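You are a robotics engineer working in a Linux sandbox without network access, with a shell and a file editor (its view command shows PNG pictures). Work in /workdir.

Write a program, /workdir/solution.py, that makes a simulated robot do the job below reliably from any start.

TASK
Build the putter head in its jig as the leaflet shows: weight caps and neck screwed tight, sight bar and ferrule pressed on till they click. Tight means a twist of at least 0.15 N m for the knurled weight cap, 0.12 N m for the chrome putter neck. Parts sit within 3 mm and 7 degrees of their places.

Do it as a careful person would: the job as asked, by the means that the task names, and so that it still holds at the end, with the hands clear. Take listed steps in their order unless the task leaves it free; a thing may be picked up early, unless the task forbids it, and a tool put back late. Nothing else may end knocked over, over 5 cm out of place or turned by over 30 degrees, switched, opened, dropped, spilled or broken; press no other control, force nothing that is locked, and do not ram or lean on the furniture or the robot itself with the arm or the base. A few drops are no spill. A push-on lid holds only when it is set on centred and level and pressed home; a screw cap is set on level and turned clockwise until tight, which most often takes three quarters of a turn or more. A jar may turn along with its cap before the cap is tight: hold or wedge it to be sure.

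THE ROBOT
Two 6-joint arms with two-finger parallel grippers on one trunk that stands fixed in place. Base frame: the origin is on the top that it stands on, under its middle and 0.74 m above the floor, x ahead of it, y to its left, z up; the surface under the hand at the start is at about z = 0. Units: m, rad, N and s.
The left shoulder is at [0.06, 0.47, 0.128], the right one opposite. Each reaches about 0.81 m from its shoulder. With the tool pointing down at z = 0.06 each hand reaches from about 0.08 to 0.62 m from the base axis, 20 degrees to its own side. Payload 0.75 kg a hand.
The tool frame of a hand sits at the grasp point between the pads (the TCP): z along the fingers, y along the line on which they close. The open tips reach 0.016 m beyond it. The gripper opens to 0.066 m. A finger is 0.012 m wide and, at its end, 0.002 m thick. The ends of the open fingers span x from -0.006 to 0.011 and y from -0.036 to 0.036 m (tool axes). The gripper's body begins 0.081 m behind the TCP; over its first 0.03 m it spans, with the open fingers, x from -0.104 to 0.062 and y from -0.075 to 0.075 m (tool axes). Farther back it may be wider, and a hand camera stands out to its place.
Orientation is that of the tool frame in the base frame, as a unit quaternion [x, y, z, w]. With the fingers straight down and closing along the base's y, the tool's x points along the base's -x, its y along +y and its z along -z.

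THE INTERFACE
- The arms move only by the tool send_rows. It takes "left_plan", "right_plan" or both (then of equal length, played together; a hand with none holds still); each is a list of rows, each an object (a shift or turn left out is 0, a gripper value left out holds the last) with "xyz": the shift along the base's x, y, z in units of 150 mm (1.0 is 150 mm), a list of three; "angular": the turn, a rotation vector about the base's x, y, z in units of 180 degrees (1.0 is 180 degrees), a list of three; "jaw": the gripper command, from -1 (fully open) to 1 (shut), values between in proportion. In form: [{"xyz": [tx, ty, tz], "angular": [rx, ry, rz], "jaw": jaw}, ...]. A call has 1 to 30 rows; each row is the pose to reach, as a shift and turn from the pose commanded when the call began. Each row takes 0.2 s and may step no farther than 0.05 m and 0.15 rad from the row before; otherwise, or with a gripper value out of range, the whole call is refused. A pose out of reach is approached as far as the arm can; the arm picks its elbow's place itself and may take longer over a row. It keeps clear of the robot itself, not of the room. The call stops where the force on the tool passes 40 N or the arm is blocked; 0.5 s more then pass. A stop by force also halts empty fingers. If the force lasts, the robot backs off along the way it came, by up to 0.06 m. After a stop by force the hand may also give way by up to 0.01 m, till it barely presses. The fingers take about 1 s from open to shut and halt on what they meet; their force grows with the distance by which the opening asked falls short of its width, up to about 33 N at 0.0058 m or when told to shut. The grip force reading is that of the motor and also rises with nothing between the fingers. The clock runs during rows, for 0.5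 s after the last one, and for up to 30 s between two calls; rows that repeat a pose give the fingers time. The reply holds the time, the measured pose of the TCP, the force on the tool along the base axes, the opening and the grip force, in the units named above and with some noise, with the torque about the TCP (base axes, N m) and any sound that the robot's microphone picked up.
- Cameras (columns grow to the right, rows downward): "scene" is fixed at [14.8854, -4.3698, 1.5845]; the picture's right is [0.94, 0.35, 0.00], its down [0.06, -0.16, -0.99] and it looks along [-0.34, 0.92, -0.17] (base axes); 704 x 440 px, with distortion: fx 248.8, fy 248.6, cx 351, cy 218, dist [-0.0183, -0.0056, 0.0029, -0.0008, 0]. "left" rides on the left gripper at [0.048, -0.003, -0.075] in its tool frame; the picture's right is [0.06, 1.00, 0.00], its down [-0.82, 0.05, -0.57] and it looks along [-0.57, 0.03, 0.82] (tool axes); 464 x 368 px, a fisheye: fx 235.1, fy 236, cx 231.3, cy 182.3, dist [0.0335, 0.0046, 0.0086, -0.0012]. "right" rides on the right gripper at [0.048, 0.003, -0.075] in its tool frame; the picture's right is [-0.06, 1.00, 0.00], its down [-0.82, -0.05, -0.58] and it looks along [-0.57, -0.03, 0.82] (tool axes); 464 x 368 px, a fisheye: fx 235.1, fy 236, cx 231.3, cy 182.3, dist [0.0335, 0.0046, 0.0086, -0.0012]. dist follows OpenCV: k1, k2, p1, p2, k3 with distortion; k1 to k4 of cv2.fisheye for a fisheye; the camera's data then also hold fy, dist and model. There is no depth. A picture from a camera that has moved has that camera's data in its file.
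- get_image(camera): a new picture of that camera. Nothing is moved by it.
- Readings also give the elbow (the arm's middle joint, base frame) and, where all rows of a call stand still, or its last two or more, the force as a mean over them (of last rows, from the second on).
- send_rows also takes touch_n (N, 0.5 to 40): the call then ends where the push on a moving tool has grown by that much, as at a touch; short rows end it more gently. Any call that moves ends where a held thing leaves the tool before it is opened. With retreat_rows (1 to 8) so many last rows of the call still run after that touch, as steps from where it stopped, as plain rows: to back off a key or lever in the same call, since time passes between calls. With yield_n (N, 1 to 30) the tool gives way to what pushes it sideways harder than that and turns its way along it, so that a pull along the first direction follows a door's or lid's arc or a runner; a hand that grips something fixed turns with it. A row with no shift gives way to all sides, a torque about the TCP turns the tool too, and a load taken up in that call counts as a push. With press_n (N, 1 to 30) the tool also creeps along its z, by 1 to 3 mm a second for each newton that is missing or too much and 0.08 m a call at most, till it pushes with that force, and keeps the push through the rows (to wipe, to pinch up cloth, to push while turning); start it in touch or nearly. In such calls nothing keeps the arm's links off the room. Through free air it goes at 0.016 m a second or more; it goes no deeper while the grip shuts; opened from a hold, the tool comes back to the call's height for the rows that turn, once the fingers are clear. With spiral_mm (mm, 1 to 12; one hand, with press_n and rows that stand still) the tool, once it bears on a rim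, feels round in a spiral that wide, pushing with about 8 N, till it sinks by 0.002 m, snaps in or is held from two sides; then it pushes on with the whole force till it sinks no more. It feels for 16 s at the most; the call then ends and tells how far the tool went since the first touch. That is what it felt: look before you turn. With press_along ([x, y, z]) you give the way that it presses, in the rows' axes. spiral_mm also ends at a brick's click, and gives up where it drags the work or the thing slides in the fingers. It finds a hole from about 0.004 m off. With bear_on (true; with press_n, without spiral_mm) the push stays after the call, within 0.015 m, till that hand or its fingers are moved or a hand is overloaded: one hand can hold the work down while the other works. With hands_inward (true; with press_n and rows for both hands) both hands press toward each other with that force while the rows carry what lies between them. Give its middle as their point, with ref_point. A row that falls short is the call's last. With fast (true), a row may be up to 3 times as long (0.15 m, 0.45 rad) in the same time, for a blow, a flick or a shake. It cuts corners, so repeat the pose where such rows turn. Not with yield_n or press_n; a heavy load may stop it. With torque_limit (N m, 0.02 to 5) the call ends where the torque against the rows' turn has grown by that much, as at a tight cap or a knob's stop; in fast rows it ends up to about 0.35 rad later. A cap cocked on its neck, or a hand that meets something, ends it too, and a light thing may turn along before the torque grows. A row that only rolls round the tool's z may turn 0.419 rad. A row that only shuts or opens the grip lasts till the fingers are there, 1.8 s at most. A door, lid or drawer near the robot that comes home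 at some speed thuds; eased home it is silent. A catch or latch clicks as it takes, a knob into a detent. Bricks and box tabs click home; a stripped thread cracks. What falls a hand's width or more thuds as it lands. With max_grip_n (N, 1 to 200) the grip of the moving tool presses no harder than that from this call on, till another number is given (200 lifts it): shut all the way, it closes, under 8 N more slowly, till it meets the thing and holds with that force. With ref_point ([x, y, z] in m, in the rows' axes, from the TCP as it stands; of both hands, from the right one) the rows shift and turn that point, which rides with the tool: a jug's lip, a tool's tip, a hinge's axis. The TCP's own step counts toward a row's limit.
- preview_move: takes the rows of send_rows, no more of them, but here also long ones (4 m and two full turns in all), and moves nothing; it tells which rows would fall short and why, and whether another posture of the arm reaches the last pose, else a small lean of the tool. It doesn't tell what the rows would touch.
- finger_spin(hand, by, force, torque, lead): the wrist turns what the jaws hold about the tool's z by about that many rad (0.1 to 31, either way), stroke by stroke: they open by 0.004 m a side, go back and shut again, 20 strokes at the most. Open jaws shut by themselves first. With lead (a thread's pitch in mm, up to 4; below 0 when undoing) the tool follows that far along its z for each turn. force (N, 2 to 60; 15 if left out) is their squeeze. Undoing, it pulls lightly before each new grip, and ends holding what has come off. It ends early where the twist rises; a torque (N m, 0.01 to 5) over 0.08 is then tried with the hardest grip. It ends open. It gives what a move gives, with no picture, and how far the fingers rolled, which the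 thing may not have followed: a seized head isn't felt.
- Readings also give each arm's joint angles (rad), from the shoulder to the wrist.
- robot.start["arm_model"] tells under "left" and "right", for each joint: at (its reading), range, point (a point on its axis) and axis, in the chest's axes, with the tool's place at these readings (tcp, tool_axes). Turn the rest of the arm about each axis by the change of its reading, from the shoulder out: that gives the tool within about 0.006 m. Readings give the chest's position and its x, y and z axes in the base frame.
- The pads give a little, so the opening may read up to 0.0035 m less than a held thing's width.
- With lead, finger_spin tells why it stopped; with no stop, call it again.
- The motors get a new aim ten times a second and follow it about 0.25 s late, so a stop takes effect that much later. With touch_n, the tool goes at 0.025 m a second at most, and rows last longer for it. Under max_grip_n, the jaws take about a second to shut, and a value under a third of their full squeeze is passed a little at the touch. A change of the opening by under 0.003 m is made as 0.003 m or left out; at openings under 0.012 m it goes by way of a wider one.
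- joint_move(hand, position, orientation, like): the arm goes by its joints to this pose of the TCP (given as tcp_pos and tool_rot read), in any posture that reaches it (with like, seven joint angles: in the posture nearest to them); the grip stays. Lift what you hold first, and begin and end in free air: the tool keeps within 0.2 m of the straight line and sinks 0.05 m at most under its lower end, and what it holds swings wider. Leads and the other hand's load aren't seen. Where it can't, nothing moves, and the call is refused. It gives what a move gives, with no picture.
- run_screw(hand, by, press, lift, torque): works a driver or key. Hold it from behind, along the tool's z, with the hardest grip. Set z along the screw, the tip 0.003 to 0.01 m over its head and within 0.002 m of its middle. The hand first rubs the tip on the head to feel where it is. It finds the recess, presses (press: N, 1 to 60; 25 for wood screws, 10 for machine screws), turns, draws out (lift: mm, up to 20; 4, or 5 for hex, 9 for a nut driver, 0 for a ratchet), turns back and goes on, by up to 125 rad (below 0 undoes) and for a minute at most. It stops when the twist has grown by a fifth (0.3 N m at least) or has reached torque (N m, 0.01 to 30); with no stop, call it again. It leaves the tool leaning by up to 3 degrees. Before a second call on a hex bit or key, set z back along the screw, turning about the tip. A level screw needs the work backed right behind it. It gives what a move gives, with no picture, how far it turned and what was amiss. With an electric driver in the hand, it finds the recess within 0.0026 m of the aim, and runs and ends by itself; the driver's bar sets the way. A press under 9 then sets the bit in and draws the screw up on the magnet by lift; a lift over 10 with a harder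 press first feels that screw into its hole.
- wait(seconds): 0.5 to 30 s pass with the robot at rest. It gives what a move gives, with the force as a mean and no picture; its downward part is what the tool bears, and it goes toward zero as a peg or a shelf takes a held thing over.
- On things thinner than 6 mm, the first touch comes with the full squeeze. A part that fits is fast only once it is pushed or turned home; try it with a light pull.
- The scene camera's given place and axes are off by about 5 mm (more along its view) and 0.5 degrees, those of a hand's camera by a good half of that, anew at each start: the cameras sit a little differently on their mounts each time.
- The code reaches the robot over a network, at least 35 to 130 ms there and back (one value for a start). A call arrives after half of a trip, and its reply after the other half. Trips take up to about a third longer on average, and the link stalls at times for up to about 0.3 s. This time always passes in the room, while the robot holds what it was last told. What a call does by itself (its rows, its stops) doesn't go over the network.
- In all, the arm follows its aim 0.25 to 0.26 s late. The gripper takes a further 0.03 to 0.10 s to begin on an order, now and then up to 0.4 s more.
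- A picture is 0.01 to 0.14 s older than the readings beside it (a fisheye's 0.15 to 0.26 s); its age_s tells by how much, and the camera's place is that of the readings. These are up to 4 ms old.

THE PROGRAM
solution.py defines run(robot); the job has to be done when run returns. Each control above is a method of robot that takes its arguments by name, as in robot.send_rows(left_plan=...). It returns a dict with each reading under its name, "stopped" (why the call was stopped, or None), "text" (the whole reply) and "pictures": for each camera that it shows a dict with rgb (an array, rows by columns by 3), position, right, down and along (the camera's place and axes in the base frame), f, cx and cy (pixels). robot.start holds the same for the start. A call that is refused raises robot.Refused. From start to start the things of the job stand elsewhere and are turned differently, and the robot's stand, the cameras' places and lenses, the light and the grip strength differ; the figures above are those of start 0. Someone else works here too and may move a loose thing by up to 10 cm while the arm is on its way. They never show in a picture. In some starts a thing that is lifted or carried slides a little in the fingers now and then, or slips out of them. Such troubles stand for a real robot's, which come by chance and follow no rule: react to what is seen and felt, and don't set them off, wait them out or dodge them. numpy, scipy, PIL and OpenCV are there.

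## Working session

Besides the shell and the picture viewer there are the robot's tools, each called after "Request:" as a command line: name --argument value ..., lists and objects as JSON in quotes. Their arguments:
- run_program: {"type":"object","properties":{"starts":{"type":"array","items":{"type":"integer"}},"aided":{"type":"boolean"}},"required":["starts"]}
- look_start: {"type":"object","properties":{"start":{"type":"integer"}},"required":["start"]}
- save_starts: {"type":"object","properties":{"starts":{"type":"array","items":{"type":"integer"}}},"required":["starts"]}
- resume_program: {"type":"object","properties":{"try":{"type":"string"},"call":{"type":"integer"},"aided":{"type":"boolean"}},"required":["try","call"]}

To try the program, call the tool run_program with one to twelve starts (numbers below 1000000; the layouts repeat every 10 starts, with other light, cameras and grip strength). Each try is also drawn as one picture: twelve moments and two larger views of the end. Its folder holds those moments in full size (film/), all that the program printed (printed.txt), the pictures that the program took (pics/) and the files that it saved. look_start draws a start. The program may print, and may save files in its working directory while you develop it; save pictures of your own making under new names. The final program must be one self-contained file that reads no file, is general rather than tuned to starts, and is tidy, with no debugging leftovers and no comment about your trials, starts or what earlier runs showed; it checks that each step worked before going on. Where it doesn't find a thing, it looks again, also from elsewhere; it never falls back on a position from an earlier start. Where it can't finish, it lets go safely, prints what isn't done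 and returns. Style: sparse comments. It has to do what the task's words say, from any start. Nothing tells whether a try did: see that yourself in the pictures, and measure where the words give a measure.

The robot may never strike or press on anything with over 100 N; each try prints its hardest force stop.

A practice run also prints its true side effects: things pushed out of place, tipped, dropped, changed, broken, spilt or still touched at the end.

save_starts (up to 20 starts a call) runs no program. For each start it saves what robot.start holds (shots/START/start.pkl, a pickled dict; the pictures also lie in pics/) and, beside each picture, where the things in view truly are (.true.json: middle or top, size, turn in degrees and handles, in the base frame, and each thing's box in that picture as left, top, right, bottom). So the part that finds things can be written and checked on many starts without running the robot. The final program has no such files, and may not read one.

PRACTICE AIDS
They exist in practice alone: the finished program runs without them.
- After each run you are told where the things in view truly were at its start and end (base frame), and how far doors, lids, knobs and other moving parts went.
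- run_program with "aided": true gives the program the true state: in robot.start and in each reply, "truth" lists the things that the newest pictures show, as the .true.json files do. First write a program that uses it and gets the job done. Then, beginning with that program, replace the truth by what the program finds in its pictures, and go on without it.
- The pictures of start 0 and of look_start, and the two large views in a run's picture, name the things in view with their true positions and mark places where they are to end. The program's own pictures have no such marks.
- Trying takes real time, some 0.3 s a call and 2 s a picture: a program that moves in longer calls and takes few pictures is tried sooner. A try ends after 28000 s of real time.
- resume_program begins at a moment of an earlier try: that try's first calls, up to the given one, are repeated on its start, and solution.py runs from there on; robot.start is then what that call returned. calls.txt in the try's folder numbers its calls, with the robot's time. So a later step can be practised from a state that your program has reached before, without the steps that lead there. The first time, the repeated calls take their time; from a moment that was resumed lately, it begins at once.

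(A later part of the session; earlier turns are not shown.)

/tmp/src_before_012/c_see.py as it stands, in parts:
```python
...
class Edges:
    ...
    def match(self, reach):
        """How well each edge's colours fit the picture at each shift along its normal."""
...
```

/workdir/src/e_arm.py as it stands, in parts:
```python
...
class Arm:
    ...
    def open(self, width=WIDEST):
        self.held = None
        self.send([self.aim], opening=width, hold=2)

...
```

Request:
run_program --starts '[1,2,3,4,6,9,15,17]' --aided true

```text
start 1: the program ran to its end; ended at 928 s after 619 calls; force stops 1, the hardest at 40 N; side effects: none; picture: runs/012_start1/film.png
truly, at the start (base frame, m): black putter frame middle [0.248, 0.048, 0.018], turned -89.0 degrees; orange face insert middle [0.171, 0.206, 0.02], turned -99.0 degrees; blue damper block middle [0.382, -0.369, 0.015], turned -97.0 degrees; brass weight ring middle [0.267, -0.318, 0.012], turned -97.0 degrees; red weight ring middle [0.252, -0.437, 0.012], turned -97.0 degrees; brass weight ring middle [0.26, -0.378, 0.012], turned -97.0 degrees; red weight ring middle [0.244, -0.497, 0.012], turned -97.0 degrees; white crown plate middle [0.255, 0.193, 0.02], turned -99.0 degrees; knurled weight cap middle [0.327, -0.326, 0.014], turned -97.0 degrees; knurled weight cap middle [0.319, -0.386, 0.014], turned -97.0 degrees; red sight bar middle [0.368, -0.473, 0.013], turned -7.0 degrees; chrome putter neck middle [0.312, -0.445, 0.039], turned -97.0 degrees; black ferrule middle [0.304, -0.505, 0.016], turned -97.0 degrees; wooden peg board middle [0.313, -0.415, 0.008], turned -97.0 degrees; leaflet middle [0.584, -0.231, 0.133], turned -89.0 degrees; wooden plate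 rest middle [0.245, 0.194, 0.008], turned -99.0 degrees
truly, at the end (base frame, m): black putter frame middle [0.285, -0.13, 0.032], turned -90.0 degrees; orange face insert middle [0.24, -0.13, 0.029], turned -90.0 degrees; blue damper block middle [0.25, -0.13, 0.027], turned -90.0 degrees; brass weight ring middle [0.318, -0.092, 0.022], turned -51.0 degrees; red weight ring middle [0.316, -0.091, 0.03], turned -52.0 degrees; brass weight ring middle [0.317, -0.169, 0.022], turned -85.0 degrees; red weight ring middle [0.317, -0.169, 0.03], turned -62.0 degrees; white crown plate middle [0.266, 0.098, 0.008], turned -91.0 degrees; knurled weight cap middle [0.317, -0.17, 0.04], turned 160.0 degrees; knurled weight cap middle [0.317, -0.092, 0.04], turned -111.0 degrees; red sight bar middle [0.37, -0.473, 0.013], turned -7.0 degrees; chrome putter neck middle [0.313, -0.446, 0.039], turned -97.0 degrees; black ferrule middle [0.305, -0.505, 0.016], turned -97.0 degrees; wooden peg board middle [0.314, -0.416, 0.008], turned -97.0 degrees; wooden plate rest middle [0.245, 0.194, 0.008], turned -99.0 degrees; leaflet middle [0.584, -0.231, 0.133], turned -89.0 degrees
Not finished: no arm reaches the crown plate and its place. Not fitted: crown plate, sight bar, neck, ferrule.
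frame:31 dampe:30 face :33 brass:69 brass:38 red r:25 red r:32 weigh:140 weigh:171 crown:FAILED calls 619 pics 78 cpu 38

start 2: the program ran to its end; ended at 1254 s after 826 calls; force stops 0; side effects: none; picture: runs/012_start2/film.png
truly, at the start (base frame, m): black putter frame middle [0.178, 0.061, 0.018], turned -97.0 degrees; orange face insert middle [0.115, 0.194, 0.02], turned -63.0 degrees; blue damper block middle [0.334, -0.345, 0.015], turned -77.0 degrees; brass weight ring middle [0.209, -0.339, 0.012], turned -77.0 degrees; red weight ring middle [0.236, -0.455, 0.012], turned -77.0 degrees; brass weight ring middle [0.222, -0.397, 0.012], turned -77.0 degrees; red weight ring middle [0.25, -0.514, 0.012], turned -77.0 degrees; white crown plate middle [0.191, 0.232, 0.02], turned -63.0 degrees; knurled weight cap middle [0.267, -0.325, 0.014], turned -77.0 degrees; knurled weight cap middle [0.281, -0.383, 0.014], turned -77.0 degrees; red sight bar middle [0.357, -0.448, 0.013], turned 13.0 degrees; chrome putter neck middle [0.294, -0.442, 0.039], turned -77.0 degrees; black ferrule middle [0.308, -0.5, 0.016], turned -77.0 degrees; wooden peg board middle [0.285, -0.413, 0.008], turned -77.0 degrees; leaflet middle [0.519, -0.218, 0.133], turned -88.0 degrees; wooden plate rest middle [0.182, 0.228, 0.008], turned -63.0 degrees
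truly, at the end (base frame, m): black putter frame middle [0.235, -0.13, 0.032], turned -90.0 degrees; orange face insert middle [0.189, -0.13, 0.029], turned -90.0 degrees; blue damper block middle [0.2, -0.131, 0.027], turned -90.0 degrees; brass weight ring middle [0.268, -0.091, 0.022], turned -58.0 degrees; red weight ring middle [0.268, -0.091, 0.03], turned 89.0 degrees; red weight ring middle [0.267, -0.169, 0.03], turned 122.0 degrees; white crown plate middle [0.236, -0.13, 0.038], turned -90.0 degrees; knurled weight cap middle [0.267, -0.169, 0.04], turned 151.0 degrees; knurled weight cap middle [0.267, -0.091, 0.04], turned -39.0 degrees; red sight bar middle [0.246, -0.13, 0.045], turned -90.0 degrees; chrome putter neck middle [0.201, -0.175, 0.071], turned -48.0 degrees; black ferrule middle [0.201, -0.175, 0.09], turned -5.0 degrees; wooden peg board middle [0.286, -0.413, 0.008], turned -77.0 degrees; leaflet middle [0.519, -0.218, 0.133], turned -88.0 degrees; wooden plate rest middle [0.181, 0.227, 0.008], turned -64.0 degrees
frame:28 dampe:33 face :36 brass:33 brass:28 red r:58 red r:29 weigh:157 weigh:138 crown:59 sight:30 neck:164 ferru:29 calls 826 pics 97 cpu 42

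start 3: the program ran to its end; ended at 1184 s after 735 calls; force stops 6, the hardest at 49 N; side effects: none; picture: runs/012_start3/film.png
truly, at the start (base frame, m): black putter frame middle [0.318, 0.06, 0.018], turned -94.0 degrees; orange face insert middle [0.104, 0.215, 0.02], turned -87.0 degrees; blue damper block middle [0.376, -0.306, 0.015], turned -90.0 degrees; brass weight ring middle [0.256, -0.271, 0.012], turned -90.0 degrees; red weight ring middle [0.257, -0.391, 0.012], turned -90.0 degrees; brass weight ring middle [0.257, -0.331, 0.012], turned -90.0 degrees; red weight ring middle [0.257, -0.451, 0.012], turned -90.0 degrees; white crown plate middle [0.189, 0.22, 0.02], turned -87.0 degrees; knurled weight cap middle [0.316, -0.271, 0.014], turned -90.0 degrees; knurled weight cap middle [0.317, -0.331, 0.014], turned -90.0 degrees; red sight bar middle [0.377, -0.411, 0.013], turned 0.0 degrees; chrome putter neck middle [0.317, -0.391, 0.039], turned -90.0 degrees; black ferrule middle [0.317, -0.451, 0.016], turned -90.0 degrees; wooden peg board middle [0.314, -0.361, 0.008], turned -90.0 degrees; leaflet middle [0.55, -0.131, 0.133], turned -96.0 degrees; wooden plate rest middle [0.179, 0.22, 0.008], turned -87.0 degrees
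truly, at the end (base frame, m): black putter frame middle [0.285, -0.13, 0.032], turned -90.0 degrees; orange face insert middle [0.24, -0.129, 0.029], turned -90.0 degrees; blue damper block middle [0.251, -0.129, 0.027], turned -90.0 degrees; brass weight ring middle [0.318, -0.091, 0.022], turned -128.0 degrees; red weight ring middle [0.318, -0.09, 0.03], turned -51.0 degrees; brass weight ring middle [0.318, -0.168, 0.022], turned -80.0 degrees; red weight ring middle [0.318, -0.168, 0.03], turned -57.0 degrees; white crown plate middle [0.189, 0.22, 0.02], turned -87.0 degrees; knurled weight cap middle [0.317, -0.169, 0.042], turned 58.0 degrees; knurled weight cap middle [0.317, -0.091, 0.04], turned 177.0 degrees; red sight bar middle [0.377, -0.411, 0.013], turned 0.0 degrees; chrome putter neck middle [0.317, -0.391, 0.039], turned -90.0 degrees; black ferrule middle [0.317, -0.451, 0.016], turned -90.0 degrees; wooden peg board middle [0.314, -0.361, 0.008], turned -90.0 degrees; wooden plate rest middle [0.179, 0.22, 0.008], turned -87.0 degrees
Not finished: the right arm was stopped. Not fitted: weight cap, crown plate, sight bar, neck, ferrule.
frame:30 dampe:32 face :38 brass:30 brass:72 red r:30 red r:23 weigh:52 weigh:FAILED calls 735 pics 99 cpu 42

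start 4: the program ran to its end; ended at 1087 s after 800 calls; force stops 0; side effects: none; picture: runs/012_start4/film.png
truly, at the start (base frame, m): black putter frame middle [0.303, 0.06, 0.018], turned -89.0 degrees; orange face insert middle [0.122, 0.216, 0.02], turned -89.0 degrees; blue damper block middle [0.309, -0.32, 0.015], turned -88.0 degrees; brass weight ring middle [0.188, -0.289, 0.012], turned -88.0 degrees; red weight ring middle [0.192, -0.409, 0.012], turned -88.0 degrees; brass weight ring middle [0.19, -0.349, 0.012], turned -88.0 degrees; red weight ring middle [0.194, -0.469, 0.012], turned -88.0 degrees; white crown plate middle [0.207, 0.217, 0.02], turned -89.0 degrees; knurled weight cap middle [0.248, -0.287, 0.014], turned -88.0 degrees; knurled weight cap middle [0.25, -0.347, 0.014], turned -88.0 degrees; red sight bar middle [0.313, -0.425, 0.013], turned 2.0 degrees; chrome putter neck middle [0.252, -0.407, 0.039], turned -88.0 degrees; black ferrule middle [0.254, -0.467, 0.016], turned -88.0 degrees; leaflet middle [0.543, -0.048, 0.133], turned -86.0 degrees; wooden peg board middle [0.248, -0.377, 0.008], turned -88.0 degrees; wooden plate rest middle [0.197, 0.217, 0.008], turned -89.0 degrees
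truly, at the end (base frame, m): black putter frame middle [0.285, -0.13, 0.032], turned -90.0 degrees; orange face insert middle [0.24, -0.129, 0.029], turned -90.0 degrees; blue damper block middle [0.251, -0.13, 0.027], turned 90.0 degrees; brass weight ring middle [0.318, -0.09, 0.022], turned -127.0 degrees; red weight ring middle [0.192, -0.409, 0.012], turned -88.0 degrees; brass weight ring middle [0.317, -0.169, 0.022], turned -83.0 degrees; red weight ring middle [0.194, -0.469, 0.012], turned -88.0 degrees; white crown plate middle [0.207, 0.217, 0.02], turned -89.0 degrees; knurled weight cap middle [0.248, -0.287, 0.014], turned -88.0 degrees; knurled weight cap middle [0.25, -0.347, 0.014], turned -88.0 degrees; red sight bar middle [0.313, -0.425, 0.013], turned 2.0 degrees; chrome putter neck middle [0.252, -0.407, 0.039], turned -88.0 degrees; black ferrule middle [0.254, -0.467, 0.016], turned -88.0 degrees; wooden peg board middle [0.249, -0.377, 0.008], turned -88.0 degrees; wooden plate rest middle [0.197, 0.217, 0.008], turned -89.0 degrees
Not finished: the fingers don't get round the red ring. Not fitted: red ring, red ring, weight cap, weight cap, crown plate, sight bar, neck, ferrule.
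frame:24 dampe:45 face :36 brass:482 brass:60 red r:FAILED calls 800 pics 139 cpu 55

start 6: the program ran to its end; ended at 543 s after 249 calls; force stops 0; side effects: none; picture: runs/012_start6/film.png
truly, at the start (base frame, m): black putter frame middle [0.166, 0.026, 0.018], turned -75.0 degrees; orange face insert middle [0.138, 0.183, 0.02], turned -81.0 degrees; blue damper block middle [0.367, -0.302, 0.015], turned -84.0 degrees; brass weight ring middle [0.244, -0.28, 0.012], turned -84.0 degrees; red weight ring middle [0.256, -0.399, 0.012], turned -84.0 degrees; brass weight ring middle [0.25, -0.339, 0.012], turned -84.0 degrees; red weight ring middle [0.262, -0.459, 0.012], turned -84.0 degrees; white crown plate middle [0.222, 0.197, 0.02], turned -81.0 degrees; knurled weight cap middle [0.304, -0.274, 0.014], turned -84.0 degrees; knurled weight cap middle [0.31, -0.333, 0.014], turned -84.0 degrees; red sight bar middle [0.378, -0.407, 0.013], turned 6.0 degrees; chrome putter neck middle [0.316, -0.393, 0.039], turned -84.0 degrees; black ferrule middle [0.322, -0.453, 0.016], turned -84.0 degrees; wooden peg board middle [0.31, -0.363, 0.008], turned -84.0 degrees; leaflet middle [0.549, -0.235, 0.133], turned -95.0 degrees; wooden plate rest middle [0.212, 0.195, 0.008], turned -81.0 degrees
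truly, at the end (base frame, m): black putter frame middle [0.285, -0.13, 0.032], turned -90.0 degrees; orange face insert middle [0.138, 0.183, 0.02], turned -81.0 degrees; blue damper block middle [0.25, -0.131, 0.027], turned -90.0 degrees; brass weight ring middle [0.244, -0.28, 0.012], turned -84.0 degrees; red weight ring middle [0.256, -0.399, 0.012], turned -84.0 degrees; brass weight ring middle [0.25, -0.339, 0.012], turned -84.0 degrees; red weight ring middle [0.262, -0.459, 0.012], turned -84.0 degrees; white crown plate middle [0.222, 0.197, 0.02], turned -81.0 degrees; knurled weight cap middle [0.304, -0.274, 0.014], turned -84.0 degrees; knurled weight cap middle [0.31, -0.333, 0.014], turned -84.0 degrees; red sight bar middle [0.378, -0.407, 0.013], turned 6.0 degrees; chrome putter neck middle [0.316, -0.393, 0.039], turned -84.0 degrees; black ferrule middle [0.322, -0.453, 0.016], turned -84.0 degrees; wooden peg board middle [0.31, -0.363, 0.008], turned -84.0 degrees; leaflet middle [0.549, -0.235, 0.133], turned -95.0 degrees; wooden plate rest middle [0.212, 0.195, 0.008], turned -81.0 degrees
Not finished: the damper is nowhere to be seen. Not fitted: damper, face insert, brass ring, brass ring, red ring, red ring, weight cap, weight cap, crown plate, sight bar, neck, ferrule.
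frame:28 dampe:FAILED calls 249 pics 76 cpu 92

start 9: the program ran to its end; ended at 1204 s after 771 calls; force stops 0; side effects: none; picture: runs/012_start9/film.png
truly, at the start (base frame, m): black putter frame middle [0.157, 0.023, 0.018], turned -73.0 degrees; orange face insert middle [0.329, 0.079, 0.02], turned -54.0 degrees; blue damper block middle [0.331, -0.345, 0.015], turned -95.0 degrees; brass weight ring middle [0.215, -0.299, 0.012], turned -95.0 degrees; red weight ring middle [0.204, -0.418, 0.012], turned -95.0 degrees; brass weight ring middle [0.21, -0.358, 0.012], turned -95.0 degrees; red weight ring middle [0.199, -0.478, 0.012], turned -95.0 degrees; white crown plate middle [0.397, 0.129, 0.02], turned -54.0 degrees; knurled weight cap middle [0.275, -0.304, 0.014], turned -95.0 degrees; knurled weight cap middle [0.269, -0.364, 0.014], turned -95.0 degrees; red sight bar middle [0.322, -0.449, 0.013], turned -5.0 degrees; chrome putter neck middle [0.264, -0.424, 0.039], turned -95.0 degrees; black ferrule middle [0.258, -0.483, 0.016], turned -95.0 degrees; wooden peg board middle [0.264, -0.394, 0.008], turned -95.0 degrees; leaflet middle [0.535, -0.234, 0.133], turned -97.0 degrees; wooden plate rest middle [0.389, 0.123, 0.008], turned -54.0 degrees
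truly, at the end (base frame, m): black putter frame middle [0.285, -0.13, 0.032], turned -90.0 degrees; orange face insert middle [0.24, -0.129, 0.029], turned -90.0 degrees; blue damper block middle [0.251, -0.13, 0.027], turned -91.0 degrees; brass weight ring middle [0.317, -0.092, 0.022], turned -70.0 degrees; red weight ring middle [0.317, -0.092, 0.03], turned -54.0 degrees; brass weight ring middle [0.316, -0.169, 0.022], turned -131.0 degrees; red weight ring middle [0.317, -0.169, 0.03], turned -60.0 degrees; white crown plate middle [0.286, -0.13, 0.038], turned -90.0 degrees; knurled weight cap middle [0.317, -0.169, 0.04], turned -95.0 degrees; knurled weight cap middle [0.317, -0.091, 0.04], turned -83.0 degrees; red sight bar middle [0.296, -0.13, 0.045], turned -90.0 degrees; chrome putter neck middle [0.251, -0.175, 0.071], turned -42.0 degrees; black ferrule middle [0.251, -0.175, 0.09], turned -31.0 degrees; wooden peg board middle [0.265, -0.393, 0.008], turned -95.0 degrees; leaflet middle [0.535, -0.234, 0.133], turned -97.0 degrees
frame:26 dampe:39 face :33 brass:33 brass:34 red r:33 red r:54 weigh:130 weigh:135 crown:39 sight:30 neck:150 ferru:31 calls 771 pics 92 cpu 39

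start 15: the program ran to its end; ended at 961 s after 647 calls; force stops 1, the hardest at 47 N; side effects: none; picture: runs/012_start15/film.png
truly, at the start (base frame, m): black putter frame middle [0.14, 0.005, 0.018], turned -122.0 degrees; orange face insert middle [0.285, 0.12, 0.02], turned -80.0 degrees; blue damper block middle [0.349, -0.32, 0.015], turned -91.0 degrees; brass weight ring middle [0.229, -0.283, 0.012], turned -91.0 degrees; red weight ring middle [0.228, -0.403, 0.012], turned -91.0 degrees; brass weight ring middle [0.228, -0.343, 0.012], turned -91.0 degrees; red weight ring middle [0.227, -0.463, 0.012], turned -91.0 degrees; white crown plate middle [0.369, 0.135, 0.02], turned -80.0 degrees; knurled weight cap middle [0.289, -0.284, 0.014], turned -91.0 degrees; knurled weight cap middle [0.288, -0.344, 0.014], turned -91.0 degrees; red sight bar middle [0.347, -0.425, 0.013], turned -1.0 degrees; chrome putter neck middle [0.288, -0.404, 0.039], turned -91.0 degrees; black ferrule middle [0.287, -0.464, 0.016], turned -91.0 degrees; wooden peg board middle [0.285, -0.374, 0.008], turned -91.0 degrees; leaflet middle [0.544, -0.203, 0.133], turned -103.0 degrees; wooden plate rest middle [0.359, 0.133, 0.008], turned -80.0 degrees
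truly, at the end (base frame, m): black putter frame middle [0.279, -0.124, 0.038], turned -81.0 degrees; orange face insert middle [0.234, -0.13, 0.036], turned -81.0 degrees; blue damper block middle [0.245, -0.129, 0.034], turned -81.0 degrees; brass weight ring middle [0.304, -0.08, 0.03], turned -95.0 degrees; red weight ring middle [0.305, -0.08, 0.038], turned 12.0 degrees; brass weight ring middle [0.317, -0.156, 0.028], turned -167.0 degrees; red weight ring middle [0.317, -0.158, 0.036], turned -148.0 degrees; white crown plate middle [0.368, 0.135, 0.02], turned -80.0 degrees; knurled weight cap middle [0.317, -0.157, 0.046], turned -119.0 degrees; knurled weight cap middle [0.305, -0.08, 0.048], turned -100.0 degrees; red sight bar middle [0.349, -0.424, 0.013], turned -1.0 degrees; chrome putter neck middle [0.289, -0.403, 0.039], turned -91.0 degrees; black ferrule middle [0.288, -0.463, 0.016], turned -91.0 degrees; wooden peg board middle [0.287, -0.373, 0.008], turned -91.0 degrees; leaflet middle [0.544, -0.203, 0.133], turned -103.0 degrees
Not finished: the weight cap isn't where it was. Not fitted: weight cap, crown plate, sight bar, neck, ferrule.
frame:30 dampe:37 face :41 brass:73 brass:39 red r:25 red r:38 weigh:135 weigh:FAILED calls 647 pics 90 cpu 51

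start 17: the program ran to its end; ended at 1103 s after 677 calls; force stops 3, the hardest at 47 N; side effects: none; picture: runs/012_start17/film.png
truly, at the start (base frame, m): black putter frame middle [0.29, 0.063, 0.018], turned -89.0 degrees; orange face insert middle [0.147, 0.223, 0.02], turned -92.0 degrees; blue damper block middle [0.382, -0.306, 0.015], turned -76.0 degrees; brass weight ring middle [0.257, -0.3, 0.012], turned -76.0 degrees; red weight ring middle [0.285, -0.417, 0.012], turned -76.0 degrees; brass weight ring middle [0.271, -0.358, 0.012], turned -76.0 degrees; red weight ring middle [0.299, -0.475, 0.012], turned -76.0 degrees; white crown plate middle [0.232, 0.219, 0.02], turned -92.0 degrees; knurled weight cap middle [0.315, -0.286, 0.014], turned -76.0 degrees; knurled weight cap middle [0.329, -0.344, 0.014], turned -76.0 degrees; red sight bar middle [0.406, -0.408, 0.013], turned 14.0 degrees; chrome putter neck middle [0.343, -0.403, 0.039], turned -76.0 degrees; black ferrule middle [0.357, -0.461, 0.016], turned -76.0 degrees; wooden peg board middle [0.334, -0.374, 0.008], turned -76.0 degrees; wooden plate rest middle [0.222, 0.219, 0.008], turned -92.0 degrees; leaflet middle [0.565, -0.168, 0.133], turned -91.0 degrees
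truly, at the end (base frame, m): black putter frame middle [0.285, -0.13, 0.032], turned -90.0 degrees; orange face insert middle [0.239, -0.13, 0.029], turned -90.0 degrees; blue damper block middle [0.25, -0.13, 0.027], turned -90.0 degrees; brass weight ring middle [0.316, -0.092, 0.022], turned -53.0 degrees; red weight ring middle [0.316, -0.092, 0.03], turned -32.0 degrees; brass weight ring middle [0.317, -0.17, 0.022], turned 90.0 degrees; red weight ring middle [0.317, -0.17, 0.03], turned 104.0 degrees; white crown plate middle [0.231, 0.219, 0.02], turned -92.0 degrees; knurled weight cap middle [0.317, -0.169, 0.04], turned 148.0 degrees; knurled weight cap middle [0.33, -0.343, 0.014], turned -77.0 degrees; red sight bar middle [0.406, -0.407, 0.013], turned 13.0 degrees; chrome putter neck middle [0.343, -0.402, 0.039], turned -77.0 degrees; black ferrule middle [0.357, -0.46, 0.016], turned -77.0 degrees; wooden peg board middle [0.334, -0.373, 0.008], turned -77.0 degrees; wooden plate rest middle [0.221, 0.219, 0.008], turned -92.0 degrees
Not finished: the weight cap isn't where it was. Not fitted: weight cap, weight cap, crown plate, sight bar, neck, ferrule.
frame:31 dampe:30 face :49 brass:61 brass:35 red r:31 red r:27 weigh:FAILED calls 677 pics 89 cpu 38
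```

```bash
cd /workdir; awk '/STEP 7 /,/STEP 8 /' runs/012_start9/notes.txt | grep -E "PROBE|WIGGLE|descended|twist|extra|shut|REPLY|roll|PROUD|TROUBLE|steer" | cut -c1-170 | awk 'NR<14 || NR%3==0 || /shut|extra|steer|PROUD/' | head -70; for s in 1 2 3 4 6 9 15 17; do echo "--- $s"; grep -E "TROUBLE|REPLY" runs/012_start$s/notes.txt | cut -c1-150 | head -14; done
```

```text
#262  steer 1 0 [-0.34  0.22 -0.  ] 0.05 [-0.02  0.32 -0.02]
#263 shut 22.10 [ 0.5 -0.1 -0.1]
#281  steer 9 0 [-0.55 -0.03 -0.  ] 0.61 [ 0.59  0.33 -0.65]
#282 PROBE weight cap [0.00 0.00 0.00 | 0.00 0.00 0.00] -> [1.48 1.04 -0.26 | -0.41 -0.48 0.64] [-2.1 -4.7  7.1]
#283  WIGGLE (1, 3) [1.71 2.20 -1.11 | -0.37 -0.29 0.64] [-0.7 -1.4  8. ]
#284  WIGGLE (3, 4.5) [0.27 -0.22 -3.87 | -1.02 0.10 0.70] [-1.3 -2.3  3.7]
#285 descended weight cap 2.08 [2.2 3.  4.4]
#285 roll range [-2.68, 2.72] -0.13
#287  twist 0.15 0.22 [-0.29 -0.02  0.12] h 2.27 0.96 [-0.4 -0.9  6.8] 21.60
#288  twist 0.45 0.16 [-0.03  0.07  0.07] h 2.01 1.34 [-1.6 -0.7  3.8] 21.60
#289  twist 0.75 0.19 [-0.22  0.    0.17] h 2.00 1.47 [-1.7 -1.7  6.4] 21.60
#290  twist 1.06 0.09 [-0.03  0.02  0.12] h 2.00 1.55 [-2.8 -4.2  5.4] 21.60
#291  twist 1.36 0.11 [-0.24  0.07  0.15] h 1.93 1.46 [-0.4 -1.3  4.2] 21.60
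#293  twist 1.96 0.12 [-0.07  0.05  0.14] h 1.89 1.42 [-3.5 -3.8  3.6] 21.60
#296  twist 2.72 0.08 [0.11 0.2  0.11] h 1.74 1.13 [-0.7 -3.1  7. ] 21.60
#300  steer 0 0 [ 0.96 -0.1  -0.  ] 0.28 [-0.06 -0.28 -0.03]
#301 shut 22.70 [ 0.4  2.3 -0.2]
#303  twist -2.24 0.20 [-0.06  0.16  0.1 ] h 1.45 1.00 [-0.5 -0.8  6.8] 22.70
#306  twist -1.33 0.12 [-0.02  0.21  0.09] h 1.28 1.47 [-1.  -0.6  2.8] 22.70
#309  twist -0.44 0.28 [ 0.07 -0.15  0.12] h 1.09 1.24 [-2.1 -1.8  2. ] 22.70
#312  twist 0.46 0.27 [ 0.12 -0.11  0.17] h 1.01 1.21 [0.4 0.1 1.2] 22.70
#315  twist 1.36 0.22 [-0.08  0.17  0.07] h 0.64 1.19 [0.1 0.9 4.9] 22.70
#318  twist 2.26 0.19 [-0.04  0.24  0.1 ] h 0.38 1.08 [0.7 0.6 4.3] 22.60
#324  steer 0 0 [-0.62 -0.27 -0.  ] 0.48 [ 0.03  0.11 -0.25]
#325 shut 22.70 [ 2.4  3.8 -0.4]
#328  twist -1.95 0.16 [ 0.08 -0.04  0.1 ] h 0.33 1.23 [-3.7 -4.   5.9] 22.70
#331  twist -1.04 0.12 [-0.13  0.16  0.08] h -0.10 1.20 [0.5 1.4 8.9] 22.70
#334  twist -0.15 0.15 [0.12 0.18 0.08] h -0.11 0.90 [-0.7 -1.7  4.8] 22.60
#337  twist 0.75 0.13 [0.29 0.11 0.08] h -0.26 1.05 [-2.2 -3.6  2.3] 22.60
#340  twist 1.66 0.08 [0.1  0.02 0.11] h -0.50 1.06 [-3.6 -3.   3. ] 22.60
#343  twist 2.56 0.03 [0.07 0.19 0.14] h -0.60 1.24 [-0.5 -0.4  4.1] 22.60
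#349  steer 1 0 [-0.66 -0.66  0.  ] 1.06 [ 0.03 -0.01  0.12]
#350 shut 21.60 [-3.3 -3.3  0.7]
#354  twist -1.63 0.13 [-0.13  0.22  0.08] h -1.05 1.13 [-0.4 -1.  11.1] 21.60
#357  twist -0.73 0.12 [-0.05  0.18  0.1 ] h -1.21 0.93 [-3.1 -3.8  9.8] 21.60
#360  twist 0.17 0.19 [-0.02  0.09  0.15] h -1.44 0.88 [-3.8 -5.   8.3] 21.60
#363  twist 1.07 0.17 [-0.15  0.11  0.1 ] h -1.53 1.13 [-1.  -0.7 10.1] 21.60
#366  twist 1.97 0.15 [-0.01  0.13  0.13] h -1.96 1.02 [-2.8 -1.9  4.5] 21.60
#369  twist 2.71 0.15 [0.09 0.26 0.11] h -2.23 1.55 [-0.2 -0.6  6.4] 21.60
#373  steer 0 0 [-0.08  0.36 -0.  ] -0.67 [-0.17  0.17 -0.1 ]
#374 shut 22.70 [3.9 4.7 0.2]
#376  twist -2.25 0.34 [ 0.08 -0.03  0.36] h -2.13 1.69 [-3.7 -3.8  6.2] 22.70
#377  extra -2.15 0.32 [ 0.13 -0.09  0.36] h -2.42 1.85 [-2.3 -3.9  3.2] 22.90
#378  extra -2.04 0.16 [-0.09  0.04 -0.01] h -2.38 2.47 [-1.2 -2.3  7.1] 22.60
#379  extra -1.95 0.28 [-0.17 -0.01  0.22] h -2.31 3.41 [-0.7 -2.5  8.6] 22.00
#380  extra -1.84 0.21 [0.01 0.01 0.14] h -2.33 4.09 [-0.4 -3.3  5.9] 21.60
#385 PROUD weight cap 0.64 [0.34 -0.22 -0.54 | 0.03 0.01 -0.00]
--- 1
#136 TROUBLE brass ring Failed("the brass ring isn't home")
#528 REPLY send_rows stopped in row 3 (right hand): the held thing left the tool; the commanded pose is now the measured one | stopped in row 3 (right
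#543 REPLY send_rows stopped in row 3 (right hand): the force on the tool passed its limit at 40 N (the readings are from after the stop); the command
#543 TROUBLE weight cap Failed('the right arm was stopped')
#586 REPLY send_rows stopped in row 8 (left hand): the held thing left the tool; the commanded pose is now the measured one | stopped in row 8 (left h
#586 TROUBLE crown plate Lost('the crown plate slipped out of the fingers')
#591 TROUBLE crown plate Failed('no arm reaches the crown plate and its place')
#594 TROUBLE crown plate Failed('no arm reaches the crown plate and its place')
#597 TROUBLE crown plate Failed('no arm reaches the crown plate and its place')
#600 TROUBLE crown plate Failed('no arm reaches the crown plate and its place')
#603 TROUBLE crown plate Failed('no arm reaches the crown plate and its place')
#606 TROUBLE crown plate Failed('no arm reaches the crown plate and its place')
#609 TROUBLE crown plate Failed('no arm reaches the crown plate and its place')
#612 TROUBLE crown plate Failed('no arm reaches the crown plate and its place')
--- 2
#627 REPLY send_rows None | heard: snap
#820 REPLY send_rows None | heard: snap
--- 3
#158 TROUBLE brass ring Failed("the brass ring isn't home")
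#163 TROUBLE brass ring Lost("the brass ring isn't where it was")
#447 REPLY send_rows stopped in row 3 (right hand): the held thing left the tool; the commanded pose is now the measured one | stopped in row 3 (right
#456 TROUBLE weight cap Lost('the fingers missed the weight cap')
#478 REPLY send_rows stopped in row 2 (right hand): the held thing left the tool; the commanded pose is now the measured one | stopped in row 2 (right
#492 REPLY send_rows stopped in row 1 (right hand): the force on the tool passed its limit at 49 N (the readings are from after the stop); the command
#492 TROUBLE weight cap Lost('the fingers missed the weight cap')
#513 REPLY send_rows stopped in row 3 (right hand): the held thing left the tool; the commanded pose is now the measured one | stopped in row 3 (right
#520 REPLY send_rows stopped in row 4 (right hand): the force on the tool passed its limit at 40 N (the readings are from after the stop); the command
#520 TROUBLE weight cap Failed('the right arm was stopped')
#540 REPLY send_rows stopped in row 3 (right hand): the held thing left the tool; the commanded pose is now the measured one | stopped in row 3 (right
#547 REPLY send_rows stopped in row 4 (right hand): the force on the tool passed its limit at 45 N (the readings are from after the stop); the command
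#547 TROUBLE weight cap Failed('the right arm was stopped')
#570 REPLY send_rows stopped in row 3 (right hand): the held thing left the tool; the commanded pose is now the measured one | stopped in row 3 (right
--- 4
#31 TROUBLE damper Lost("the damper isn't where it was")
#138 TROUBLE brass ring Failed("the brass ring isn't home")
#190 TROUBLE brass ring Failed("the brass ring isn't home")
#277 TROUBLE brass ring Failed("the brass ring isn't home")
#332 TROUBLE brass ring Failed("the brass ring isn't home")
#389 TROUBLE brass ring Failed("the brass ring isn't home")
#453 TROUBLE brass ring Failed("the brass ring isn't home")
#488 TROUBLE brass ring Failed("the brass ring isn't home")
#524 TROUBLE brass ring Failed("the brass ring isn't home")
#615 TROUBLE brass ring Failed("the brass ring isn't home")
#661 TROUBLE red ring Lost("the fingers don't get round the red ring")
#676 TROUBLE red ring Lost("the fingers don't get round the red ring")
#691 TROUBLE red ring Lost("the fingers don't get round the red ring")
#706 TROUBLE red ring Lost("the fingers don't get round the red ring")
--- 6
#76 TROUBLE damper Lost("the damper isn't seen in its place")
#83 TROUBLE damper Lost("the damper isn't where it was")
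#105 TROUBLE damper Lost("the damper isn't where it was")
#125 TROUBLE damper Failed('the damper is nowhere to be seen')
#145 TROUBLE damper Failed('the damper is nowhere to be seen')
#165 TROUBLE damper Failed('the damper is nowhere to be seen')
#185 TROUBLE damper Failed('the damper is nowhere to be seen')
#205 TROUBLE damper Failed('the damper is nowhere to be seen')
#225 TROUBLE damper Failed('the damper is nowhere to be seen')
#245 TROUBLE damper Failed('the damper is nowhere to be seen')
--- 9
#584 REPLY send_rows None | heard: snap
#765 REPLY send_rows None | heard: snap
--- 15
#125 REPLY send_rows stopped in row 12 (right hand): the held thing left the tool; the commanded pose is now the measured one | stopped in row 12 (rig
#125 TROUBLE brass ring Lost('the brass ring slipped out of the fingers')
#149 REPLY send_rows stopped in row 8 (right hand): the held thing left the tool; the commanded pose is now the measured one | stopped in row 8 (right
#149 TROUBLE brass ring Lost('the brass ring slipped out of the fingers')
#194 REPLY send_rows stopped in row 4 (right hand): the held thing left the tool; the commanded pose is now the measured one | stopped in row 4 (right
#194 TROUBLE brass ring Lost('the brass ring slipped out of the fingers')
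#560 REPLY send_rows stopped in row 4 (right hand): the held thing left the tool; the commanded pose is now the measured one | stopped in row 4 (right
#570 REPLY send_rows stopped in row 18 (right hand): the force on the tool passed its limit at 47 N (the readings are from after the stop); the comman
#570 TROUBLE weight cap Failed('the right arm was stopped')
#592 REPLY send_rows stopped in row 4 (right hand): the held thing left the tool; the commanded pose is now the measured one | stopped in row 4 (right
#602 TROUBLE weight cap Lost('the fingers missed the weight cap')
#608 TROUBLE weight cap Lost("the weight cap isn't where it was")
#613 TROUBLE weight cap Lost("the weight cap isn't where it was")
#618 TROUBLE weight cap Lost("the weight cap isn't where it was")
--- 17
#141 TROUBLE brass ring Failed("the brass ring isn't home")
#401 REPLY send_rows stopped in row 2 (right hand): the held thing left the tool; the commanded pose is now the measured one | stopped in row 2 (right
#412 TROUBLE weight cap Lost('the fingers missed the weight cap')
#432 REPLY send_rows stopped in row 4 (right hand): the held thing left the tool; the commanded pose is now the measured one | stopped in row 4 (right
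#444 TROUBLE weight cap Lost('the fingers missed the weight cap')
#464 REPLY send_rows stopped in row 4 (right hand): the held thing left the tool; the commanded pose is now the measured one | stopped in row 4 (right
#476 TROUBLE weight cap Lost('the fingers missed the weight cap')
#496 REPLY send_rows stopped in row 4 (right hand): the held thing left the tool; the commanded pose is now the measured one | stopped in row 4 (right
#504 REPLY send_rows stopped in row 4 (right hand): the force on the tool passed its limit at 41 N (the readings are from after the stop); the command
#504 TROUBLE weight cap Failed('the right arm was stopped')
#524 REPLY send_rows stopped in row 4 (right hand): the held thing left the tool; the commanded pose is now the measured one | stopped in row 4 (right
#536 TROUBLE weight cap Lost('the fingers missed the weight cap')
#556 REPLY send_rows stopped in row 4 (right hand): the held thing left the tool; the commanded pose is now the measured one | stopped in row 4 (right
#566 REPLY send_rows stopped in row 4 (right hand): the force on the tool passed its limit at 47 N (the readings are from after the stop); the command
```

```bash
cd /workdir && awk '/STEP 7 /,/STEP 8 /' runs/012_start17/notes.txt | grep -E "PROBE|WIGGLE|descended|twist|extra|shut|REPLY|roll|PROUD|TROUBLE|steer" | cut -c1-150 | awk '{a[NR]=$0} /TROUBLE/{print NR; for(i=NR-42;i<=NR;i++) print a[i]; exit}'; echo; awk '/STEP 11 /,/STEP 12 /' runs/012_start9/notes.txt | grep -E "twist|extra|shut|REPLY|roll|PROUD|TROUBLE|steer" | cut -c1-150 | tail -22
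```

```text
100
#358 shut 21.60 [ 2.8  2.6 -0.8]
#360  twist -2.24 0.09 [0.16 0.16 0.13] h -1.26 0.75 [1.4 0.3 5.6] 21.60
#361  twist -1.94 0.12 [0.13 0.18 0.13] h -1.28 0.79 [1.  1.2 5.5] 21.60
#362  twist -1.64 0.07 [ 0.27 -0.06  0.07] h -1.39 0.76 [-0.2 -1.9  4.9] 21.20
#363  twist -1.34 0.11 [ 0.1  -0.02  0.15] h -1.48 1.00 [1.5 2.1 5.9] 21.20
#364  twist -1.04 0.08 [0.   0.1  0.19] h -1.47 1.18 [0.9 0.9 5.6] 21.20
#365  twist -0.74 0.04 [-0.09  0.27  0.17] h -1.56 1.44 [1.3 1.7 6.3] 21.20
#366  twist -0.44 0.03 [-0.05  0.42  0.19] h -1.48 1.63 [1.1 2.  6.3] 21.20
#367  twist -0.14 0.08 [-0.02  0.55  0.24] h -1.42 1.82 [2.4 1.3 6.3] 21.20
#368  twist 0.16 0.05 [0.17 0.52 0.28] h -1.33 2.05 [-0.5  0.   6. ] 21.20
#369  twist 0.46 0.09 [0.39 0.42 0.33] h -1.41 2.27 [ 0.1 -0.6  4. ] 21.20
#370  twist 0.76 0.12 [0.41 0.29 0.24] h -1.31 2.30 [ 0.1 -0.3  4.8] 21.20
#371  twist 1.06 0.11 [0.51 0.17 0.27] h -1.39 2.44 [-0.7 -0.4  4.3] 21.20
#372  twist 1.36 0.06 [ 0.69 -0.08  0.26] h -1.24 2.41 [-1.9 -4.   3.2] 21.20
#373  twist 1.66 0.04 [ 0.48 -0.02  0.2 ] h -1.21 2.29 [-1.5 -1.2  5.7] 21.20
#374  twist 1.95 0.18 [ 0.29 -0.25  0.29] h -1.21 2.25 [-1.6 -2.1  1.6] 21.20
#375  twist 2.25 0.20 [ 0.28 -0.2   0.33] h -1.37 2.05 [-2.  -3.6  2.1] 21.20
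#376  twist 2.56 0.12 [ 0.25 -0.12  0.25] h -1.53 1.79 [-0.5 -0.5  3.4] 21.20
#377  twist 2.70 0.21 [ 0.14 -0.3   0.34] h -1.59 1.67 [-1.2 -2.8  2.2] 21.20
#383  steer 2 1 [-0.49 -0.69  0.  ] -0.03 [-0.28 -0.02  0.45]
#384 shut 22.30 [ 2.3  0.7 -0.9]
#386  twist -2.24 0.15 [0.04 0.1  0.18] h -1.64 1.93 [ 0.6 -0.6  4.8] 22.30
#387  twist -1.94 0.07 [0.09 0.01 0.23] h -1.53 1.54 [1.  0.2 4.8] 22.30
#388  twist -1.64 0.07 [0.06 0.09 0.25] h -1.50 1.39 [-0.2 -1.6  3.5] 22.30
#389  twist -1.34 0.16 [0.04 0.1  0.27] h -1.56 1.32 [-0.3 -3.3  3.4] 22.30
#390  twist -1.04 0.16 [0.   0.05 0.32] h -1.59 1.32 [-1.  -2.5  4. ] 22.70
#391  twist -0.73 0.01 [ 0.05 -0.03  0.07] h -1.63 2.82 [-3.5 -5.9  2.2] 22.00
#392  twist -0.44 0.08 [-0.09  0.1   0.41] h -2.00 6.01 [-4.  -8.1  8.8] 20.90
#393  twist -0.13 0.01 [-0.18  0.35  0.26] h -2.12 6.34 [-3.2 -6.9  7.8] 20.90
#394  twist 0.16 0.10 [0.14 0.11 0.46] h -1.93 4.87 [-7.  -9.8  3.5] 21.20
#395  twist 0.46 0.12 [0.09 0.4  0.46] h -1.88 4.93 [-3.5 -4.5  3.9] 21.20
#396  twist 0.77 0.00 [ 0.17 -0.08  0.07] h -2.09 4.84 [-7.1 -6.8  2.4] 20.50
#397  twist 1.06 0.04 [-0.16  0.09  0.23] h -1.91 7.99 [-3.8 -1.5  8.8] 18.70
#398  twist 1.35 0.20 [0.01 0.07 0.57] h -1.77 9.05 [-5.5 -3.   0.4] 18.70
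#399  twist 1.65 0.18 [-0.16  0.09  0.36] h -1.08 9.26 [-3.6  0.9  2.8] 16.90
#400  twist 1.95 0.25 [-0.01  0.02  0.31] h 0.02 10.57 [-3.2  1.9  0.3] 12.60
#401 REPLY send_rows stopped in row 2 (right hand): the held thing left the tool; the commanded pose is now the measured one | stopped in row 2 (right
#401  twist 2.14 0.00 [ 0.01 -0.09 -0.05] h 1.08 13.64 [-0.1 -0.5 -0.2] 0.00
#402  twist 2.42 0.16 [-0.08  0.02  0.11] h 1.14 14.48 [0.6 1.9 1.2] 0.00
#403  twist 2.72 0.04 [ 0.14 -0.05  0.06] h 1.18 15.04 [-1.1 -0.6 -1. ] 0.00
#411  steer 4 4 [ 2.86 -3.11 -0.  ] 0.37 [-0.25  0.06 -0.47]
#412 shut 0.00 [-6.  -2.1  1.7]
#412 TROUBLE weight cap Lost('the fingers missed the weight cap')

#710  twist 0.45 0.07 [0.08 0.16 0.09] h 0.82 2.65 [2.6 1.  3.1] 15.00
#711  twist 0.75 0.16 [0.02 0.23 0.07] h 0.70 2.95 [2.  0.5 3.5] 15.10
#712  twist 1.05 0.13 [0.24 0.04 0.12] h 0.62 3.08 [ 1.  -1.6  4. ] 15.10
#713  twist 1.35 0.11 [ 0.28 -0.05  0.21] h 0.61 3.07 [ 0.9 -1.7  1.5] 15.10
#714  twist 1.65 0.17 [ 0.27 -0.15  0.18] h 0.39 3.13 [-1.  -6.1  4. ] 15.10
#715  twist 1.95 0.15 [ 0.17 -0.12  0.13] h 0.35 3.04 [-0.1 -1.7  2. ] 15.10
#716  twist 2.25 0.15 [ 0.13 -0.11  0.17] h 0.35 2.83 [-0.2 -1.7  2.3] 15.10
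#717  twist 2.55 0.14 [ 0.13 -0.09  0.14] h 0.28 2.58 [-0.1 -1.1  0.6] 15.00
#718  twist 2.71 0.15 [ 0.11 -0.01  0.08] h 0.39 2.26 [-0.7 -2.   1.8] 15.00
#722  steer 0 0 [ 0.97 -0.11 -0.  ] 0.60 [ 0.16 -0.23 -0.1 ]
#723 shut 15.10 [ 3.2  3.  -0.3]
#725  twist -2.24 0.12 [0.36 0.11 0.08] h 0.45 2.21 [-2.3 -4.7  5.8] 15.10
#726  twist -1.94 0.09 [0.22 0.18 0.05] h 0.25 1.91 [-0.7 -2.   4.2] 15.10
#727  twist -1.64 0.04 [0.19 0.09 0.07] h 0.13 1.57 [ 0.2 -1.1  6.3] 15.10
#728  twist -1.33 0.04 [0.18 0.08 0.04] h 0.07 1.23 [-0.2 -1.7  5.7] 15.10
#729  twist -1.05 0.26 [ 0.11 -0.13  0.3 ] h 0.05 0.94 [ 0.  -1.2  3.3] 15.10
#730  twist -0.76 0.36 [ 0.13 -0.05  0.5 ] h -0.18 0.26 [ 1.2 -1.3  4.8] 15.30
#731  extra -0.65 0.23 [ 0.1  -0.04  0.45] h -0.24 0.47 [ 1.5 -1.1  4.9] 16.00
#732  extra -0.54 0.14 [ 0.11 -0.04  0.44] h -0.16 1.38 [ 0.5 -2.7  4.7] 16.50
#733  extra -0.45 0.20 [ 0.15 -0.1   0.34] h -0.11 2.32 [-1.7 -5.8  5.8] 16.80
#734  extra -0.35 0.18 [ 0.06 -0.12  0.39] h -0.16 3.01 [-3.2 -6.9  9.7] 17.00
#739 PROUD neck 0.64 [-0.23 -0.13 -0.41 | 0.00 0.02 -0.00]
```

```bash
cd /workdir && cat > tools/ptwist.py <<'E'
import sys,re,glob,numpy as np,cv2
rows=[]
for f in sorted(glob.glob(f'/workdir/runs/{sys.argv[1]}_start*/notes.txt')):
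    cur=None
    for l in open(f):
        if '=== STEP' in l: cur=[f.split('_')[-1].split('/')[0]+l.split('STEP')[1].strip(),[]];rows.append(cur)
        if 'TROUBLE' in l and cur and cur[1]: cur=['x',[]]
        m=re.match(r'#\d+  (twist|extra) (\S+) (\S+) \[(.*?)\] h (\S+) (\S+) \[(.*?)\] (\S+)',l)
        if m: cur[1].append([float(m[2]),float(m[3]),float(m[4].split()[2]),float(m[5]),float(m[6]),float(m[8]),m[1]=='extra'])
rows=[r for r in rows if r[1]]
W,H=760,130;im=np.full((H*((len(rows)+1)//2),2*W,3),255,np.uint8)
for k,(n,d) in enumerate(rows):
    d=np.array(d);dq=np.diff(d[:,0],prepend=d[0,0]-.3);new=np.abs(dq)>1;dq[new]=.3;a=np.cumsum(np.abs(dq));o=np.array([W*(k%2),H*(k//2)])
    P=lambda x,y:np.c_[o[0]+x*22,o[1]+H-25-y*180].astype(np.int32)
    for y in(0,.2,.4):cv2.polylines(im,[P(np.array([0,34]),np.array([y,y]))],False,(210,210,210))
    for x in a[new]:cv2.polylines(im,[P(np.array([x,x]),np.array([0,.5]))],False,(210,210,210))
    for c,col in((d[:,1],(255,0,0)),(d[:,2],(0,0,255)),(d[:,3]*.05+.2,(0,150,0))):cv2.polylines(im,[P(a,c)],False,col,1,cv2.LINE_AA)
    cv2.putText(im,f'{n} {a[-1]:.1f}rad dh {d[-1,3]-d[0,3]:.1f}',tuple(int(v) for v in o+[3,12]),0,.45,(0,0,0))
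cv2.imwrite('/workdir/view/a.png',im)
E
python3 tools/ptwist.py 012
```

```text
(no output)
```

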